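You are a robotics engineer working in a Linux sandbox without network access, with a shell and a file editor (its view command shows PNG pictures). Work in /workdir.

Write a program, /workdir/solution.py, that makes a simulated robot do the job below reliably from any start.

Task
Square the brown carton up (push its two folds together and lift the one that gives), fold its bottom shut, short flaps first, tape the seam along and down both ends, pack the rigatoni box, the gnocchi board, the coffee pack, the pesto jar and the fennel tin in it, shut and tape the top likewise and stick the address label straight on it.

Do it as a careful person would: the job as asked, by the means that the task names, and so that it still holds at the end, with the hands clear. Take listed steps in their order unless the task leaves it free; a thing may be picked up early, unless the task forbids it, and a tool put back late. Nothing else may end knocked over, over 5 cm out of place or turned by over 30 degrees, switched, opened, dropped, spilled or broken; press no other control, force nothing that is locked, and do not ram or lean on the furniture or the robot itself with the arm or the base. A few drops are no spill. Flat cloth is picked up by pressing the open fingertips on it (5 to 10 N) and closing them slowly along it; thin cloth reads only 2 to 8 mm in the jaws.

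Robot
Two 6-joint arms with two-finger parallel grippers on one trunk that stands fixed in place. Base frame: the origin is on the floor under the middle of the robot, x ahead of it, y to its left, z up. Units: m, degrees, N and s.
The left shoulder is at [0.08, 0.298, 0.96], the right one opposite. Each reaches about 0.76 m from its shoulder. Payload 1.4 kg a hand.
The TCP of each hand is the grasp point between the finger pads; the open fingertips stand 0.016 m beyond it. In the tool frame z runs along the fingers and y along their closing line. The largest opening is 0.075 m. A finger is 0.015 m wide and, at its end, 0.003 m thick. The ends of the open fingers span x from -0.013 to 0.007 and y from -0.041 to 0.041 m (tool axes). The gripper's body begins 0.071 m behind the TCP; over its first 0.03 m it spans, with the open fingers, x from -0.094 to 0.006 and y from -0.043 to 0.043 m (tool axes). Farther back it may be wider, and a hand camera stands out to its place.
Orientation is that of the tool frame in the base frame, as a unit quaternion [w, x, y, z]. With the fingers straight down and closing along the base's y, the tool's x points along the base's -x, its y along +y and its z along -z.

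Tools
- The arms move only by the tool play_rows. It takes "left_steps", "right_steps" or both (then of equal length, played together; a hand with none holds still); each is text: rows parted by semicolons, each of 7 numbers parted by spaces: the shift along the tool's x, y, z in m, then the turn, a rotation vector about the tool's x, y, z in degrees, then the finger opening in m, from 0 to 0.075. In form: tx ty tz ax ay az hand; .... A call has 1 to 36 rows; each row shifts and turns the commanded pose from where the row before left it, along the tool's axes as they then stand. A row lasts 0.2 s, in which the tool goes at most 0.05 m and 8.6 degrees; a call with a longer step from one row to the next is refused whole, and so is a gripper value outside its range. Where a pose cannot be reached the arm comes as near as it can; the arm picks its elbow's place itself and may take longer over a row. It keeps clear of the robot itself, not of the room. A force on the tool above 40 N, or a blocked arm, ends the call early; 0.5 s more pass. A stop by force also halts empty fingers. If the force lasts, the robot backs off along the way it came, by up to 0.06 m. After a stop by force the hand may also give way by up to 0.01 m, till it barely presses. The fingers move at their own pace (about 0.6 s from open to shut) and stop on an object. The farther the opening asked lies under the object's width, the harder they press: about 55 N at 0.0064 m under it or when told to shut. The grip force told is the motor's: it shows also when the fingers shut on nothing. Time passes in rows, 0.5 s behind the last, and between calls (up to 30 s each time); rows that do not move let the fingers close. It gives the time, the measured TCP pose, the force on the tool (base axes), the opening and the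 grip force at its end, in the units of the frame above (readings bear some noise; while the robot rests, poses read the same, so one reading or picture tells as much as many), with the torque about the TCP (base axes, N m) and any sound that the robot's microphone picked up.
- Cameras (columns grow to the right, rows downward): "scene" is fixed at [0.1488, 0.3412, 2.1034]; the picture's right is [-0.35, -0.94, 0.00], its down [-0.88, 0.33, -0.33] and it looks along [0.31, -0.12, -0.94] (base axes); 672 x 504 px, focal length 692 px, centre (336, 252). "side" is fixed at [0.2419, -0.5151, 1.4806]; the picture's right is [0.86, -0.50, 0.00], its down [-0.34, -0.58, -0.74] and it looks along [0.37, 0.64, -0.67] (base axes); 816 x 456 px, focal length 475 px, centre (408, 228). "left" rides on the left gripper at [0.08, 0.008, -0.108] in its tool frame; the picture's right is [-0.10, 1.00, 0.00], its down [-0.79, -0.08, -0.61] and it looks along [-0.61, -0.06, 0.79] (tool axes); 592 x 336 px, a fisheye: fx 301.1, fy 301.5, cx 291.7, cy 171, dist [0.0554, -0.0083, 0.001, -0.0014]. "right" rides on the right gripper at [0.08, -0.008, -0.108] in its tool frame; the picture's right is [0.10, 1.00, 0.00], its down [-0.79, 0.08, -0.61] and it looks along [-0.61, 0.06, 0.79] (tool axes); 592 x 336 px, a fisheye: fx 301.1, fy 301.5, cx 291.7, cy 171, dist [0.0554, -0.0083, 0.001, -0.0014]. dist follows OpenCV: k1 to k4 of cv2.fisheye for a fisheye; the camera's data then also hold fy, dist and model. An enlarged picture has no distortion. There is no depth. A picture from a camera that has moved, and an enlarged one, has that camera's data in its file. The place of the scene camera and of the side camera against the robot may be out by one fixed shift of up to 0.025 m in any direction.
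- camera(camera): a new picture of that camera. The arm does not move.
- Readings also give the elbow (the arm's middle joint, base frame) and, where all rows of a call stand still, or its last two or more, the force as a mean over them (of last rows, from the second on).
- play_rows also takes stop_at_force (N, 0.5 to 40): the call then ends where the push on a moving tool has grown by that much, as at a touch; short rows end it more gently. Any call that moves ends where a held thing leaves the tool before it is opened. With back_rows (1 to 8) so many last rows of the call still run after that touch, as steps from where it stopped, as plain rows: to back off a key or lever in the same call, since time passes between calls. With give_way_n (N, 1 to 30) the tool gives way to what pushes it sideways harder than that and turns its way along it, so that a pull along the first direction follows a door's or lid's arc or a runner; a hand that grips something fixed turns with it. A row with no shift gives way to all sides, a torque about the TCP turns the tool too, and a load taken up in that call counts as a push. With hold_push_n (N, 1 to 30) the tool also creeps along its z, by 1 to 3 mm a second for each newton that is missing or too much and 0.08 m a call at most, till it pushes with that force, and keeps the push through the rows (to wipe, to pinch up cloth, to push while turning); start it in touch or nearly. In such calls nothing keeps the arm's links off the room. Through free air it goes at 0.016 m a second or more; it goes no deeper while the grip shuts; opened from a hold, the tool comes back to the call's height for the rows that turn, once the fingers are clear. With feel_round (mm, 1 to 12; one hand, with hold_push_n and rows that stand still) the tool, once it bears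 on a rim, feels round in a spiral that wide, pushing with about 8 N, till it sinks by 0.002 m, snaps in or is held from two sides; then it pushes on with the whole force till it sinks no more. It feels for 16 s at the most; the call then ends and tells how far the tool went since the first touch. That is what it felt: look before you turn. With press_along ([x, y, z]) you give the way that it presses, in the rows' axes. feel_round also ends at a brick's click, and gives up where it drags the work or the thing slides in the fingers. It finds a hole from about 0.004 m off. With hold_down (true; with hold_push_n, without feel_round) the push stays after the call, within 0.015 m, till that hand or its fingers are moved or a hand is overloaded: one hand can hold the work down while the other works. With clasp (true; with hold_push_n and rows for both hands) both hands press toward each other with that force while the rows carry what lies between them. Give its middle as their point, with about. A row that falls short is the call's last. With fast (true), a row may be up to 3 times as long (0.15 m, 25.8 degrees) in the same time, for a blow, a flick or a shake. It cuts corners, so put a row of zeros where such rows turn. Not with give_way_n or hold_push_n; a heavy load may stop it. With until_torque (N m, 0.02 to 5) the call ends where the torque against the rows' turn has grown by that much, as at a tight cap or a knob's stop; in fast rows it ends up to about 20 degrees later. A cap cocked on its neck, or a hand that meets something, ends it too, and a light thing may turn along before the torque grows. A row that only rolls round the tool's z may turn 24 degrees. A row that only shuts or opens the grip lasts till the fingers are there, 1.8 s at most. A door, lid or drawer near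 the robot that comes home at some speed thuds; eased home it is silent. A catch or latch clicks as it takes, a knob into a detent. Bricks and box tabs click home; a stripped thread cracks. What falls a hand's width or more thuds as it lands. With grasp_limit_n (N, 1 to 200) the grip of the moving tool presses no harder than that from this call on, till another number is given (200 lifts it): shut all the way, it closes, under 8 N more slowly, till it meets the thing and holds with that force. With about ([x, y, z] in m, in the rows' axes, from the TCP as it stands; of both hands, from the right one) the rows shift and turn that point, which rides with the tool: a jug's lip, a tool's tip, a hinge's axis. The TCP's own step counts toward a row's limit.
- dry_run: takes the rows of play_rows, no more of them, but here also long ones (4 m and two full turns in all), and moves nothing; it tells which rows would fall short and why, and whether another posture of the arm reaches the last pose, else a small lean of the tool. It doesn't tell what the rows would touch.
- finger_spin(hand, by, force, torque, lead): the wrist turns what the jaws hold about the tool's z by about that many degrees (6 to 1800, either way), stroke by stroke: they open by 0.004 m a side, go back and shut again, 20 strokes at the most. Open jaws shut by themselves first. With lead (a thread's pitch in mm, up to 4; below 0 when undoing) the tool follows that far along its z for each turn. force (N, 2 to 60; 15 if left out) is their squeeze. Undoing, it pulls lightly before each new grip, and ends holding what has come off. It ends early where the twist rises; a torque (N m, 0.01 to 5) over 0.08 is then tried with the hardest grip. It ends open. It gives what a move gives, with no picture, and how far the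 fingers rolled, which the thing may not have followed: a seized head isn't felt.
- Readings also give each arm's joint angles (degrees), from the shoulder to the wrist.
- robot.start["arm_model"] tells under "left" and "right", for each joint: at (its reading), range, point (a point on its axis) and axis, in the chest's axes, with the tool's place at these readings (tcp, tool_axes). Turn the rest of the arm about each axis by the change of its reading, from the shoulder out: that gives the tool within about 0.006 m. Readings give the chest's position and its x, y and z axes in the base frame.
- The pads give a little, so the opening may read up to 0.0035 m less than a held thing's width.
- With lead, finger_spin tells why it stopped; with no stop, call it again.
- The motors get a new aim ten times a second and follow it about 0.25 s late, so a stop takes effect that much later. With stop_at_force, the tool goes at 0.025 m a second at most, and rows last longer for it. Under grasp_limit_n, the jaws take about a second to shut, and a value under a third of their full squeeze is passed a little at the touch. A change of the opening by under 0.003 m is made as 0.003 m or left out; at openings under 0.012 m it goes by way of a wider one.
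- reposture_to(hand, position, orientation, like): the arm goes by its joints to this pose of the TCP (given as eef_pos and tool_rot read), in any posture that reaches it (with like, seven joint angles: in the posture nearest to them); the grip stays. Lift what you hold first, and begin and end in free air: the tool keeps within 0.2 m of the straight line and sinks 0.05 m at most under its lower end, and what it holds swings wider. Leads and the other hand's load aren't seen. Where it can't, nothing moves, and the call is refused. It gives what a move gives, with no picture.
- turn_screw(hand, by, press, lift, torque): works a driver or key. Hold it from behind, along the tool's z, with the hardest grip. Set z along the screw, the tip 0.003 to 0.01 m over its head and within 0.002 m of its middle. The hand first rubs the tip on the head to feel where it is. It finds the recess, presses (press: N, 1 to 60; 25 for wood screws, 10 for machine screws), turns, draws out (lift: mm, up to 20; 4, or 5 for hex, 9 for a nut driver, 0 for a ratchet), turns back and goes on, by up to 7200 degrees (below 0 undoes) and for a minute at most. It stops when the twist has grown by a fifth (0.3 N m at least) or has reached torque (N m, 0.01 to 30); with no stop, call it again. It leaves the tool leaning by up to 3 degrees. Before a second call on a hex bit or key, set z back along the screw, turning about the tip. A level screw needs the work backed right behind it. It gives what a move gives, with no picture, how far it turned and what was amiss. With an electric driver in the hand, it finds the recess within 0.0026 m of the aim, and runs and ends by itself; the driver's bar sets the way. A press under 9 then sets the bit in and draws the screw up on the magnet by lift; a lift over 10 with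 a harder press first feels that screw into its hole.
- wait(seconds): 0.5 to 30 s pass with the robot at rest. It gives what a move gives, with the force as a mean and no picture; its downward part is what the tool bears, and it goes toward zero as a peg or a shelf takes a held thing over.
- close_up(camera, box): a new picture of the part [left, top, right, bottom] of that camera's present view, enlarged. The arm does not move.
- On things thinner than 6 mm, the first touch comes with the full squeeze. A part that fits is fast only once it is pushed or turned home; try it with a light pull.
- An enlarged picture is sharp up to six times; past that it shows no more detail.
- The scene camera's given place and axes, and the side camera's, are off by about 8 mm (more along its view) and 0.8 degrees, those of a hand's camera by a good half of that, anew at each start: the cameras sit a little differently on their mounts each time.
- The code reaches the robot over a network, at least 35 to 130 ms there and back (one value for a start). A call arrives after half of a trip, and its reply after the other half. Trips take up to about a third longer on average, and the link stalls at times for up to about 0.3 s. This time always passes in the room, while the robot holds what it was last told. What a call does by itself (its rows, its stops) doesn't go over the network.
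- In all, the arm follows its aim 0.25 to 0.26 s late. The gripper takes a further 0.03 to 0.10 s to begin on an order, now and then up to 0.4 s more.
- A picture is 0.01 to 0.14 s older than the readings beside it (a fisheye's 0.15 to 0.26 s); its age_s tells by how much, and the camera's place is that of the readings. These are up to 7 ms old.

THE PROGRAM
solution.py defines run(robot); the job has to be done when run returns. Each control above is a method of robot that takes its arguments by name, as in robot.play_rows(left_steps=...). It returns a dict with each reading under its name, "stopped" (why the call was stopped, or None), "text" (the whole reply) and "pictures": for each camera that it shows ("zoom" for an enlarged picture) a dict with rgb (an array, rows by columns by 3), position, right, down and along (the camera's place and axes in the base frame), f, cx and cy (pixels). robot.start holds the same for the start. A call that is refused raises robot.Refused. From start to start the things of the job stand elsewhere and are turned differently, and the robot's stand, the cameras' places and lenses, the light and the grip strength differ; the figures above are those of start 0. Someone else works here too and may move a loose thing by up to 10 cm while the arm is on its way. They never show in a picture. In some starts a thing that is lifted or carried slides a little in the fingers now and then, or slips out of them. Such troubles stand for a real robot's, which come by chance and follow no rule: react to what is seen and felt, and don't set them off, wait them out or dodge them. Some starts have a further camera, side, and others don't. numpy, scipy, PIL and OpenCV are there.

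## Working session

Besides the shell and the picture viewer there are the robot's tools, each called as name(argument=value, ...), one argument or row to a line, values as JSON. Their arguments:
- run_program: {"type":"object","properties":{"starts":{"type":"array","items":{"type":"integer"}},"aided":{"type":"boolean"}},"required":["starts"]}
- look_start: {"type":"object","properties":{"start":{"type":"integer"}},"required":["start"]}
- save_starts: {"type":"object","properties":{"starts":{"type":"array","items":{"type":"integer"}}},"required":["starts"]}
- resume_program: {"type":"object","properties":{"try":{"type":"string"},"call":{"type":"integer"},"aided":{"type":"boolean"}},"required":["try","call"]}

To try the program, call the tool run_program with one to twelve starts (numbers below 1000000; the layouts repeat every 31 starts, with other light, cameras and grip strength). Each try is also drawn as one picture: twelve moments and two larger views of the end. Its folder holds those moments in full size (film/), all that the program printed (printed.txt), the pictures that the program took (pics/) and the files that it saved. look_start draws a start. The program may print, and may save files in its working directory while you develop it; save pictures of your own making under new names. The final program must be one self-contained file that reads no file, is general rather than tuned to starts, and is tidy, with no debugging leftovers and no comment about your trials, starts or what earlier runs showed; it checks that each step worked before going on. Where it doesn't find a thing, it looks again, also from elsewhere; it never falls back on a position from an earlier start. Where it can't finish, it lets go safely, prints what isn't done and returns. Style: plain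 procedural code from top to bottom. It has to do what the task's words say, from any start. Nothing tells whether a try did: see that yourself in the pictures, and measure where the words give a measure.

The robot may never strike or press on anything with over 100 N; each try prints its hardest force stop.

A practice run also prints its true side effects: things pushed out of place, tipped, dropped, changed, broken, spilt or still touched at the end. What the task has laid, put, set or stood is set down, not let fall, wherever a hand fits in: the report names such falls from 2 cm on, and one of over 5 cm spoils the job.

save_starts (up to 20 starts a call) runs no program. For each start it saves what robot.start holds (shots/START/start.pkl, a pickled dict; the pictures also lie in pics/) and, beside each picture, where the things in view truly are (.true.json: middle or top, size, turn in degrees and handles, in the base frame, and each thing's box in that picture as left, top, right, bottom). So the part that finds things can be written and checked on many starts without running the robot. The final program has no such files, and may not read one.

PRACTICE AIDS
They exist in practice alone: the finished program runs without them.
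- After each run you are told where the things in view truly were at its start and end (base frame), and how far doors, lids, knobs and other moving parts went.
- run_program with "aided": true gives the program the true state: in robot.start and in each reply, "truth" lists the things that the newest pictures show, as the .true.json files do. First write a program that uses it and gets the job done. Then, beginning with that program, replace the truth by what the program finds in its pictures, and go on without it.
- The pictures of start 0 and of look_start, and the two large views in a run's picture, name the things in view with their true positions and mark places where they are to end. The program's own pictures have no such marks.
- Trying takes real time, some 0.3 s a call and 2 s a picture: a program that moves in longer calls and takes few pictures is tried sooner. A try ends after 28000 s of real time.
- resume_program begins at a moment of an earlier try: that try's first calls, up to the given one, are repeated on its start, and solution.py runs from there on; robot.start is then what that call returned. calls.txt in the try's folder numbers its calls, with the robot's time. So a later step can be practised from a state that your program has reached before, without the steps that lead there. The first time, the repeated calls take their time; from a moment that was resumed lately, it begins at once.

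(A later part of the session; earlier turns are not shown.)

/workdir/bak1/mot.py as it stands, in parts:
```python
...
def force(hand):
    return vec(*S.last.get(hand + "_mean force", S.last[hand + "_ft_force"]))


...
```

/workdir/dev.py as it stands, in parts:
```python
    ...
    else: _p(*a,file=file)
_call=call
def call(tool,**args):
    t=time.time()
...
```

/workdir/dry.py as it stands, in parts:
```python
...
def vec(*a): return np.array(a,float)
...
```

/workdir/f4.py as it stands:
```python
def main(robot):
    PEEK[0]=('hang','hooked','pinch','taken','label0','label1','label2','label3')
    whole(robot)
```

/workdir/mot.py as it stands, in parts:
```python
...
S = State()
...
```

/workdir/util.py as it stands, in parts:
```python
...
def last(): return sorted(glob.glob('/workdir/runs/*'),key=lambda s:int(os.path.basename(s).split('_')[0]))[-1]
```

```bash
cd /workdir && cat pack.py && cat dry.py dry2.py lg.sh build.py
```

```text
Grasp = namedtuple("Grasp", "tilt offset twist lean", defaults=(0.0, 0.0, 0.0))


def is_long(name):
    return len(GOODS[name].size) > 1


def grasp_height(name, grasp):
    """How high above the foot of one of the goods the TCP goes."""
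    return max(0.6 * GOODS[name].height, 0.016 * cos(grasp.tilt) + 0.0075 * abs(sin(grasp.tilt)) + 0.04 * abs(sin(grasp.lean)))


def round_good(name, at, grasp, back=0.0):
    """The open hand round one of the goods, or drawn back from there. The fingers are tilted toward its yaw."""
    R = rz(at.yaw + grasp.twist) @ rx(grasp.lean) @ ry(-grasp.tilt) @ DOWN
    return Way(vec(*at.p[:2], TABLE + grasp_height(name, grasp)) + grasp.offset * rz(at.yaw) @ X - back * R @ Z, R, 0.075)


def packing_grasp(name):
    return Grasp(0, 0.02) if is_long(name) else Grasp(35)


def fetching_grasps(name):
    """Grasps for the left hand, each with a cost for how awkward it is."""
    length, low = GOODS[name].size[0], GOODS[name].height < 0.02
    tilts = (-30, -15, 0, 15, 30, 40, 44 if low else 50)
    if not is_long(name):
        return [(0.1 * abs(tilt - 20), Grasp(tilt)) for tilt in tilts] + [(6, Grasp(50, -0.01))]
    return [(0.1 * abs(tilt - 10) + 10 * abs(part) + 0.2 * abs(twist) + 0.25 * abs(lean), Grasp(tilt, part * length, twist, lean))
            for tilt in tilts for part in (0, -0.2, 0.2, -0.36) for twist in (0, 10, -10, 20, -20)
            for lean in ((0, 8, -8) if low else (0, 10, -10, 20, -20))]


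def hindrance(hand, name, at, grasp):
    blocks = [*S.around, *room_blocks()[2:], *loose_blocks(name)]
    return strain([{hand: round_good(name, at, grasp, back)} for back in (0, 0.07)], blocks)


def best_grasp(hand, name, at, grasps):
    """Gives what hinders the best grasp, the thing with the yaw along which it is taken, and that grasp."""
    outward = bearing(at.p - vec(0.06, 0.3 * SIDE[hand], 0))
    yaws = (at.yaw, at.yaw + 180) if is_long(name) else outward + np.arange(-120, 121, 20)
    at, grasp = cheapest([(cost + 0.02 * abs(wrap(yaw - outward)), (at._replace(yaw=yaw), grasp)) for yaw in yaws for cost, grasp in grasps],
                         lambda choice: 2 * hindrance(hand, name, *choice))[1]
    return hindrance(hand, name, at, grasp), at, grasp


def handover_spot(box, name, at, grasp):
    """A free place beside the carton where the left hand can set the thing down and the right hand can take it."""
    def extra(spot):
        cost = hindrance("left", name, spot, grasp) + 1000 * max(0, 0.01 + GOODS[name].size[0] / 2 - gaps(spot.p, S.around + loose_blocks(name)))
        return cost if cost > 5 else cost + sum(best_grasp("right", name, spot._replace(p=spot.p + slip), [(0, packing_grasp(name))])[0]
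                                                for slip in (vec(0.008, 0.008, 0), vec(0, -0.008, 0)))

    spots = [Find(vec(x, box.c[1] + HALF_LONG + y, at.p[2]), yaw, 0) for x in np.arange(max(0.3, S.edge + 0.065), 0.55, 0.025)
             for y in np.arange(0.09, 0.22, 0.02) for yaw in range(-160, 121, 20)]
    return cheapest([(20 * np.linalg.norm(spot.p - vec(0.38, 0.05, at.p[2])) + 0.02 * abs(spot.yaw + 20), spot) for spot in spots], extra)[1]


def in_slot(box, name, far, level, up=0.0, grip=None):
    """The right hand with one of the goods in the carton: long ones on the right, round ones on the left, in two rows."""
    grasp, lean = packing_grasp(name), 20 * far
    height = CARD + level + grasp_height(name, grasp) * cos(lean) + 0.026 * sin(lean)
    return Way(on(box, 0.037 if far else -0.021, -0.006 if is_long(name) else 0.066, height - WALL + up),
               box.F @ ry(-lean) @ tool(90, grasp.tilt), grip)


def packing(box):
    return [{"right": in_slot(box, name, far, 0, up)} for name in ("coffee pack", "pesto jar") for far in (0, 1) for up in (0, 0.22)]


def packing_spot():
    return free_spot(standing((0.43, -0.17), 0, lower=SHUT), lambda at: packing(at) + holding(at))


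def next_slot(name):
    """Whether it goes into the far row, and on what level. The board shares a row with one of the other long things."""
    before = [other for other in S.packed if is_long(other) == is_long(name)]
    if len(before) == 2 or before == ["gnocchi board"]:
        return len(before) == 1, 0 if before[0] == "gnocchi board" and len(before) == 2 else GOODS[before[-1]].height
    return not before, 0


def find_goods(names):
    """Looks for the goods on the table: with the scene camera, also with the arms turned aside, then with the left hand's."""
    def allowed(P):
        return on_table(P) & (gaps(P, S.around) > 0.01)

    known, missing = dict(S.goods), list(names)
    for turn in (0, 55, None):
        if turn is not None:
            go_to_rest(turn)
            pic = snap("scene")
        for name in list(missing):
            if turn is None:
                pic = look_at("left", known[name].p if name in known else vec(0.45, 0.25, TABLE), 0.36, (-60, -30, 0), S.around)
            for near, half in [(known[name].p, 0.12)] * (name in known) + [((0.48, 0.12), (0.29, 0.43))]:
                found = find_good(pic, name, near, half, allowed=allowed)
                if found.score > 1.3:
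                    S.goods[name] = found
                    missing.remove(name)
                    break
        if not missing:
            break
    widen_bounds()
    log('goods', *[v for v in [versus(n, S.goods[n], 1) for n in names if n not in missing] if v], *missing)
    return [name for name in names if name not in missing]


def take_good(hand, name, at, grasp):
    """Goes to one of the goods, makes sure that it still lies there, and grips it."""
    over = round_good(name, at, grasp, 0.07)
    travel({hand: raised(over, max(0.03, (1.0 if hand == "right" else 0.92) - over.p[2]))})
    play({hand: [over]}, rest=1)
    seen = find_good(snap(hand), name, at.p, 0.03)
    log(hand[0], name[:3], '%.1f/%.0f' % (seen.score, 1000 * np.linalg.norm(seen.p - at.p)))
    if (seen.score < 0.8 or np.linalg.norm(seen.p - at.p) > 0.014) and np.linalg.norm(at.p - S.doubted) > 0.005:
        S.doubted = at.p
        raise Stopped("the %s is not where it was seen" % name)
    play({hand: [round_good(name, at, grasp)]}, step=0.012, rest=1)
    if pose(hand)[0][2] > S.cmd[hand].p[2] + 0.01:
        raise Stopped("the fingers did not get round the " + name)
    play({hand: [S.cmd[hand]._replace(grip=0)]}, rest=1, grasp_limit_n=18)
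    if width(hand) < 0.03:
        raise Stopped("the %s is not in the jaws" % name)
    S.load[hand], S.sources[hand] = (1.0, ZERO), S.cmd[hand]


def let_go(hand, opening):
    unload(hand)
    play({hand: [S.cmd[hand]._replace(grip=opening)]}, rest=2, grasp_limit_n=200)


def hand_over(box, name, at, grasp):
    """The left hand brings one of the goods to where the right hand can take it."""
    level = grasp._replace(twist=0, lean=0)
    spot = handover_spot(box, name, at, level)
    take_good("left", name, at, grasp)
    start, end = S.cmd["left"], round_good(name, spot, level)._replace(grip=0)
    play({"left": [raised(start, 0.03)]}, step=0.015)
    blocks, path = loose_blocks(name), swing_path("left", raised(end, 0.03))
    if blocks and any(leeway("left", way, blocks) < 0.01 or gaps(way.p * vec(1, 1, 0) + TABLE * Z, blocks) < 0.11 for way in path[:-1]):
        path = [raised(way, 0.05) for way in [S.cmd["left"], *path]]
    play({"left": path + [raised(end, 0.015)]}, step=0.025, swing=6)
    play({"left": [raised(end, -0.003)]}, step=0.008, rest=1)
    S.goods[name] = spot
    let_go("left", 0.075)
    play({"left": [drawn_back(S.cmd["left"], 0.05), raised(drawn_back(S.cmd["left"], 0.06), 0.12)]})


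def hooking(name, at, pulled=0.0, up=0.0):
    """The shut left fingers, leaning over the far edge of one of the goods."""
    outward = bearing(at.p - vec(0.06, 0.3, 0))
    across = rz(at.yaw) @ Y * np.sign(cos(at.yaw + 90 - outward))
    along = -rz(at.yaw) @ X * np.sign(cos(at.yaw - outward))
    edge = at.p + 0.026 * across + 0.015 * along if is_long(name) else at.p + 0.026 * rz(outward) @ X
    return tip(edge + (0.014 - pulled) * rz(outward) @ X + (up - 0.003) * Z, tool(outward, 50), 0)


def draw_nearer(name):
    at = S.goods[name]
    travel({"left": hooking(name, at, 0.05, 0.12)})
    play({"left": [hooking(name, at, 0, 0.03)]})
    play({"left": [hooking(name, at), hooking(name, at, 0.08)]}, step=0.01)
    peek('hooked', c=at.p, half=0.2)
    play({"left": [hooking(name, at, 0.07, 0.02), hooking(name, at, 0.1, 0.15)]})
    S.goods[name] = at._replace(p=at.p - 0.06 * unit((at.p - vec(0.06, 0.3, 0)) * vec(1, 1, 0)))


def stow(box, name, at, grasp):
    """The right hand takes one of the goods and sets it down in the carton."""
    take_good("right", name, at, grasp)
    far, level = next_slot(name)
    start, high = S.cmd["right"], box.c[2] + FLAP + 0.055
    end = in_slot(box, name, far, level)
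    play({"right": [raised(start, 0.02)]}, step=0.012)
    play({"right": [raised(start, high - start.p[2])]})
    play({"right": swing_path("right", raised(end, high - end.p[2]))}, step=0.025, swing=6, rest=1)
    play({"right": [raised(end, 0.03)]}, step=0.018)
    play({"right": [raised(end, -0.002)]}, step=0.008, rest=1)
    log('in', ((pose("right")[0] - end.p) * 1000).round(0))
    if pose("right")[0][2] > end.p[2] + 0.02:
        raise Stopped("the %s did not get down into the carton" % name)
    S.packed.append(name)
    del S.goods[name]
    let_go("right", GOODS[name].size[-1] + 0.012)
    play({"right": [raised(end, 0.05), raised(end, high - end.p[2])]}, step=0.02)


def lies_inside(box, name):
    pic = snap("scene", box.c, 0.2)
    return max(find_good(pic, name, box.c, (0.07, 0.1), TABLE + level).score for level in (CARD, 0.04)) > 1.1


def pack_goods(box):
    """Packs the goods, the nearest first. Each move begins with a new look."""
    errands = dict.fromkeys(GOODS, 0)
    while len(S.packed) < len(GOODS):
        names = [name for name in GOODS if name not in S.packed]
        seen = find_goods(names)
        go_to_rest()
        for name in names:
            if errands[name] and name not in seen and lies_inside(box, name):
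                S.packed.append(name)
                del S.goods[name]
        if len(S.packed) == len(GOODS):
            break
        seen = need([name for name in seen if errands[name] < 8], "not packed: " + ", ".join(names))
        again = fit_carton([snap("scene", middle_of(box), 0.25)], box)
        if again.support < 0.4 or np.linalg.norm(again.box.c - box.c) > 0.007 or abs(heading(again.box.F) - heading(box.F)) > 2.5:
            box = locate(box).box
            box = bring_carton(box, packing_spot())
            go_to_rest()
        board_waits = not any(map(is_long, S.packed)) and not errands["gnocchi board"]
        seen.sort(key=lambda name: np.linalg.norm(S.goods[name].p - vec(0.06, 0.3, 0)) + 0.3 * (name == "gnocchi board" and board_waits))
        plans = {name: best_grasp("right", name, S.goods[name], [(0, packing_grasp(name))]) for name in seen}
        name = next((name for name in seen if plans[name][0] < 3 and not (name == "gnocchi board" and board_waits)), None)
        if name:
            tried(stow, box, name, *plans[name][1:])
        else:
            plans = {name: best_grasp("left", name, S.goods[name], fetching_grasps(name)) for name in seen}
            name = min(seen, key=lambda name: max(3, plans[name][0]))
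            log('plan', name[:3], '%.0f' % plans[name][0]) if plans[name][0] > 1 else None
            if plans[name][0] > 6 and errands[name] < 3 and strain([{"left": hooking(name, S.goods[name])}]) < 25:
                tried(draw_nearer, name)
            else:
                tried(hand_over, box, name, *plans[name][1:])
        errands[name] += 1
    return locate(box).box


def at_label(at, dip, back=0.0, up=0.0, grip=0.03):
    """The right hand, lying flat, with the near end of the label between its fingertips."""
    return tip(at.p - (0.045 + back) * rz(at.yaw) @ X + up * Z, tool(at.yaw, 90 - dip, 90), grip)


def label_place(box):
    return Find(on(box, 0.043, 0, CARD), heading(box.F) + 90, 0)


def on_label(box, along, up=0.0, newtons=0.0, across=0.0, grip=0.0):
    return tip(on(box, 0.043 + across, along, CARD + 0.004 + up), box.F @ tool(0, 42), grip, -newtons * Z)


def fetching_label():
    dip = next((dip for dip in range(5, 40, 5) if to_spare("right", at_label(S.label, dip, 0.03)) > 2), 40)
    return [at_label(S.label, dip + 20, 0.07, 0.1), at_label(S.label, dip + 5, 0.04), at_label(S.label, dip),
            at_label(S.label, dip + 5, 0.03, 0.012, None), at_label(S.label, dip + 15, 0.08, 0.1, None)]


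def labelling(box):
    return [{"right": at_label(label_place(box), 18, 0, 0.009, 0)}, {"right": at_label(label_place(box), 22, 0.04, 0.02, 0)},
            {"left": on_label(box, 0.04)}, {"left": on_label(box, -0.05)}, *holding(box)]


def in_the_way(box):
    """How many millimetres of room the shut carton takes from the hand that fetches the label."""
    shut = [block(box.c, heading(box.F), 2 * HALF_WIDE, 2 * HALF_LONG, box.c[2])]
    return 1000 * max(0, 0.025 - min(leeway("right", way, shut) for way in fetching_label()))


def look_for_label():
    """Finds the label on its feeder: roughly with the scene camera, then with the right hand's."""
    go_to_rest()
    found = find_label(snap("scene"), (0.65, -0.3), (0.22, 0.22), LABEL_LEVEL)
    near = found.p if found.score > 1.2 else S.label.p if S.label else vec(S.edge + 0.45, -0.27, LABEL_LEVEL)
    for shift in (0, 0.1, -0.1):
        found = find_label(look_at("right", near + shift * Y, 0.27, (-30, 0, 30), S.around), near + shift * Y, 0.12, LABEL_LEVEL)
        log('label', versus('address label', found))
        if found.score > 1.3:
            return found
    raise Unfinished("the label was not found")


def take_label():
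    high, before, there, off, away = fetching_label()
    travel({"right": high})
    play({"right": [before]}, step=0.02, rest=1)
    play({"right": [there]}, step=0.008, rest=1)
    play({"right": [there._replace(grip=0)]}, rest=3, grasp_limit_n=200)
    log('label w', width("right"))
    peek('pinch', c=S.label.p, half=0.2)
    if width("right") > 0.002:
        play({"right": [there, before]}, step=0.012)
        raise Stopped("the jaws have caught the label's feeder")
    play({"right": [off, away]}, step=0.01, rest=1)
    left = find_label(snap("scene", S.label.p, 0.15), S.label.p, 0.01, LABEL_LEVEL)
    log('left %.2f' % left.score)
    peek('taken', c=S.label.p, half=0.25)
    if left.score > 1.5:
        raise Stopped("the label is still on its feeder")


def stick_label(box):
    """Lays the label's far end on the flap, lowers the rest, and presses it on with the left hand."""
    at = label_place(box)
    play({"right": swing_path("right", at_label(at, 18, -0.02, 0.11, None)), "left": swing_path("left", on_label(box, 0.12, 0.1))}, step=0.02, swing=5, rest=2)
    peek('label0', c=at.p, half=0.2)
    play({"right": [at_label(at, 18, 0.102 * (cos(slope) - 1), 0.102 * sin(slope), None) for slope in (42, 32, 22, 12, 5)]}, step=0.008, rest=1)
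    peek('label1', c=at.p, half=0.2)
    play({"left": [on_label(box, 0.035, 0.03), on_label(box, 0.035, 0.01)]})
    play({"left": [on_label(box, 0.035), on_label(box, 0.035, 0, 8)]}, step=0.008, rest=1)
    play({"left": [on_label(box, 0.005, 0, 8)]}, step=0.01)
    peek('label2', c=at.p, half=0.2)
    play({"right": [at_label(at, 18, 0, 0.011, 0.008), at_label(at, 20, 0.03, 0.012, 0.008)]}, step=0.006, rest=1)
    peek('label3', c=at.p, half=0.2)
    play({"right": [at_label(at, 35, 0.1, 0.08, 0.008)]})
    play({"left": [on_label(box, -0.05, 0, 8), on_label(box, -0.05, 0.015)]}, step=0.01)
    for across in (0.026, -0.026):
        play({"left": [on_label(box, 0, 0.015, 0, across, 0.075), on_label(box, 0, 0, 0, across, 0.075),
                       on_label(box, 0, 0, 12, across, 0.075), on_label(box, 0, 0.015, 0, across, 0.075)]}, step=0.012)
    play({"left": [on_label(box, 0, 0.12, grip=0.075)]})


def put_label_on(box):
    for _ in range(3):
        S.label = look_for_label()
        box = bring_carton(locate(box).box, free_spot(standing((0.48, -0.02), -48, SHUT, SHUT), labelling, (0, -6, 6), in_the_way))
        mark('label')
        if tried(take_label):
            tried(stick_label, box)
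            break
    go_to_rest()
    at = label_place(box)
    found = find_label(snap("scene", at.p, 0.15), at.p, 0.05, at.p[2])
    log('stuck %.2f' % found.score, ((found.p - at.p) @ box.F * 1000).round(0), '%.1f' % wrap(found.yaw - at.yaw))
    inspect(box, 'end')
    need(found.score > 1.2 and abs(wrap(2 * (found.yaw - at.yaw))) < 20, "the label is not seen straight on the carton")


def run(robot):
    begin(robot)
    steps = [("squaring the carton up", square_up), ("standing it bottom up", stand_on_flaps), ("folding the bottom", fold_flaps),
             ("taping the bottom", tape_seam), ("turning it over", turn_upright), ("packing", pack_goods),
             ("folding the top", fold_flaps), ("taping the top", tape_seam), ("sticking the label on", put_label_on)]
    try:
        box = study_carton()
        survey(box)
        while steps:
            S.box = box
            mark('s%d' % (9 - len(steps)))
            box = steps[0][1](box)
            del steps[0]
    except (Unfinished, Stopped, robot.Refused) as why:
        print("Not done (%s): %s." % (why, ", ".join(name for name, _ in steps)))
        log(*[f.name for f in traceback.extract_tb(why.__traceback__)][1:5])
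        with suppress(robot.Refused):
            back_off()
    with suppress(Stopped, robot.Refused):
        go_to_rest()
# kinematic dry run: dry.py exp.py [layouts]
import sys,os,pickle,json,glob,subprocess
import numpy as np
subprocess.run(['python3','build.py',sys.argv[1]]); src=open('solution.py').read()
def things(n):
    T={}
    for x in glob.glob('/workdir/shots/%d/pics/*.true.json'%n): T.update({t['name']:t for t in json.load(open(x))['things']})
    return T
exec(open('lay.py').read().split('def corners')[0].split('\n',1)[1].replace("'shots/","'/workdir/shots/"))
D="/tmp/dry%d"%os.getpid(); os.makedirs(D); os.chdir(D)
def vec(*a): return np.array(a,float)
for n in ([int(a) for a in sys.argv[2:]] or range(31)):
    G={}; exec(src,G); rz=G['rz']; Rot=G['Rot']; S=G['S']; T=things(n)
    for f in glob.glob('*'): os.remove(f)
    class Fake:
        Refused=KeyError
        def __init__(s):
            s.start=pickle.load(open('/workdir/shots/%d/start.pkl'%n,'rb')); s.r={k:v for k,v in s.start.items() if k not in('pictures','truth')}; s.r.update(text='',stopped=None)
        def play_rows(s,**a):
            for h in G['SIDE']:
                if h+'_steps' in a:
                    p,R=S.sent[h]; q=Rot.from_matrix(R).as_quat(); rows=a[h+'_steps'].split(';')
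                    s.r[h+'_eef_pos']=list(p); s.r[h+'_tool_rot']=[q[3],*q[:3]]; s.r[h+'_grip_width']=float(rows[-1].split()[-1]) or 0.022
            s.r['time_s']=round(s.r['time_s']+0.2*len(rows)+0.6,1); return dict(s.r)
        def wait(s,seconds): s.r['time_s']+=seconds; return dict(s.r)
    c=T['brown carton']; yaw=c['yaw']+90
    flat=G['lying'](vec(*c['centre'])-0.085*rz(yaw)@G['Y'],yaw,2)
    lab=T['address label']; edge={0:.32,3:.315,5:.165,7:.21,9:.22,10:.27,14:.365,19:.18,24:.16,28:.215}.get(n,max(0.16,min(c['centre'][0]-0.17,lab['centre'][0]-0.42)))
    def study():
        G['play']({h:G['joint_path'](h,G['REST']) for h in G['SIDE']}); S.gauge=(np.eye(3),0,0)
        k=[len(G['study_postures'](h,flat)) for h in G['SIDE']] if os.environ.get('POST') else [10]
        if min(k)<10: G['log']('postures',k)
        return flat
    def survey(b):
        S.roller=-G['GUN_GRASP'].T@G['HANDLE']; S.edge=edge; S.goods={g:G['Find'](vec(*T[g]['centre'][:2],0.74+T[g]['size'][2]),T[g]['yaw'],2) for g in G['GOODS']}
        S.label=G['Find'](vec(*lab['centre']),lab['yaw']+90,2); S.gun=G['Find'](vec(edge+0.25,min(-0.36,max(-0.51,c['centre'][1]-0.41)),0.792),10,2)
        S.bounds=vec(max(0.68,S.edge+0.46),0.44); G['widen_bounds']()
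    def locate(*guesses):
        box=guesses[0]; G['watch'](box); G['log']('at','%.0f,%.0f/%.0f'%(*G['middle_of'](box)[:2]*100,G['heading'](box.F))) if np.abs(box.c-getattr(S,'was',0)).max()>0.001 else 0; S.was=box.c; S.around=[G['carton_block'](box)]; return G['Fit'](1,box,G['shape_of'](box))
    def find_gun(close): G['look_at']('right',S.gun.p+vec(-0.07,-0.012,0),0.29,(-80,100),S.around); return S.gun
    G.update(study_carton=study,survey=survey,locate=locate,find_gun=find_gun,snap=lambda *a,**k:None,peek=lambda *a,**k:None,mark=lambda *a:None,feel=lambda *a,**k:0.012,effort=lambda h:S.cmd[h].push,snapshot=lambda:0)
    if os.path.exists('/workdir/dry2.py'): exec(open('/workdir/dry2.py').read())
    G['run'](Fake())
    L=open('log.txt').read().split('\n'); W={}
    for l in L:
        if l.startswith('EASED'):
            w=l.split(); k=w[1][0]+':'+w[3][:8]; v=(int(w[-2][:-3]),int(w[-1][:-2])); W[k]=tuple(np.maximum(W.get(k,(0,0)),v))
    if len(sys.argv)==3: print('\n'.join(L))
    else: print(n,' '.join(l[3:].replace('  ',' ') for l in L if l.startswith('at ')),'|',' '.join('%s %d/%d'%(k,*v) for k,v in W.items() if k[2:]!='watch' and v[0]+v[1]>11),' '.join(l[5:] for l in L if l.startswith('plan') and int(l.split()[-1])>0),*[l for l in L if not l.startswith(('l ','r ','handle','sunk','left','plan','END','EASED','at ','survey','gun','END','drop','edge','far wall','  short','  long',' c','cut','again','hover','w ','in ','label','stuck','spot'))])
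def find_goods(names): G['go_to_rest'](); return list(names)
def find_label(pic,p,half,level):
    if level>0.83: return G['Find'](p,42,2)
    return G['Find'](vec(*lab['centre']),G['wrap'](2*lab['yaw']+180)/2,2 if half!=0.01 else 0)
G.update(find_goods=find_goods,fit_carton=lambda p,b:G['Fit'](1,b,0),find_good=lambda pic,n,p,*a,**k:G['Find'](p,0,2),packed=lambda p:0,versus=lambda *a:'',shot=lambda *a,**k:0,
  find_label=find_label,find_handle=lambda pic,p:G['Find'](p,0,2),
  width=lambda h:{'take_good':0.05,'take_label':0}.get(sys._getframe(1).f_code.co_name,0.022))
_c=G['call']
def call(*a,**k): r=_c(*a,**k); S.snapped=True; return r
G['call']=call
G['pose']=lambda h:S.cmd[h][:2] if hasattr(S,'cmd') else G['read_pose'](h)
#!/bin/bash
N=${1:-$(ls /workdir/runs | sort | tail -1 | cut -d_ -f1)}
for d in /workdir/runs/$(printf %03d $((10#$N)))_*; do echo -n "== ${d##*start}: "; grep -av "${2:-^cal\|^[0-9]*:[a-z][a-z0-9]*$\|^goods$}" $d/log.txt | sed 's/  */ /g; s/\. / /g; s/\.\]/]/g; s/\[ /[/g' | cut -c1-150 | paste -sd'|' | sed 's/|/; /g'; done; date
import sys,base64,zlib,pickle,os,glob
# usage: build.py exp.py [run_start markname|call]...
parts=open('parts.txt').read().split()
s=''.join(open(f).read() for f in parts)+open('dev.py').read()
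R={}
for run,at in zip(sys.argv[2::2],sys.argv[3::2]):
    d=glob.glob('runs/%03d_*'%int(run.split('_')[0]))
    d=[x for x in d if '_' not in run or x.endswith('start'+run.split('_')[1])][0]
    if at.isdigit():
        f=open(d+'/states.pkl','rb'); st=None
        while True:
            try: x=pickle.load(f)
            except EOFError: break
            if x[0]<=int(at): st=x
        b=pickle.dumps(st)
    else: b=open(d+'/mark_%s.pkl'%at,'rb').read()
    n=pickle.loads(b)[0]; t=[float(l.split()[1]) for l in open(d+'/calls.txt') if l.split() and l.split()[0]==str(n)]
    R[t[0] if t else 0]=base64.b64encode(zlib.compress(b)).decode(); print('resume',d,'at call',n,t)
s+='RESUME=%r\n'%R
s+=open('x.py').read()+open(sys.argv[1]).read()
compile(s,'solution.py','exec'); open('solution.py','w').write(s)
```

```bash
cd /workdir && export OMP_NUM_THREADS=1 OPENBLAS_NUM_THREADS=1 && python3 - <<'E'
s=open('dev.py').read()
s=s.replace("_call=call\n","def force(hand): return vec(*S.last.get(hand+'_mean force', S.last[hand+'_ft_force']))\n_call=call\n",1)
open('dev.py','w').write(s)
E
python3 dry.py f4.py 9 2>&1 | tail -40 | cut -c1-200
```

```text
at 41,-5/0
at 42,-4/0
at 42,-12/50
handle 2.00 [128.  24.] -10.0
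edge 0
sunk -0
far wall 0
cut 52 0
at 44,-8/0
at 44,-8/0
at 43,-17/0
l cof 2.0/0
r cof 2.0/0
in [ 0.  0. -2.]
l gno 2.0/0
r gno 2.0/0
in [ 0.  0. -2.]
l rig 2.0/0
r rig 2.0/0
in [ 0.  0. -2.]
l pes 2.0/0
r pes 2.0/0
in [ 0.  0. -2.]
l fen 2.0/0
r fen 2.0/0
in [ 0.  0. -2.]
at 42,-6/0
at 45,-12/50
handle 2.00 [128.  24.] -10.0
edge 0
sunk 0
far wall 0
cut 52 0
label 
at 48,-2/-48
label w 0
left 0.00
stuck 2.00 [0. 0. 0.] 0.0
END 373 904.0
```

```bash
cd /workdir && export OMP_NUM_THREADS=1 OPENBLAS_NUM_THREADS=1 && python3 build.py f4.py
```

```text
(no output)
```

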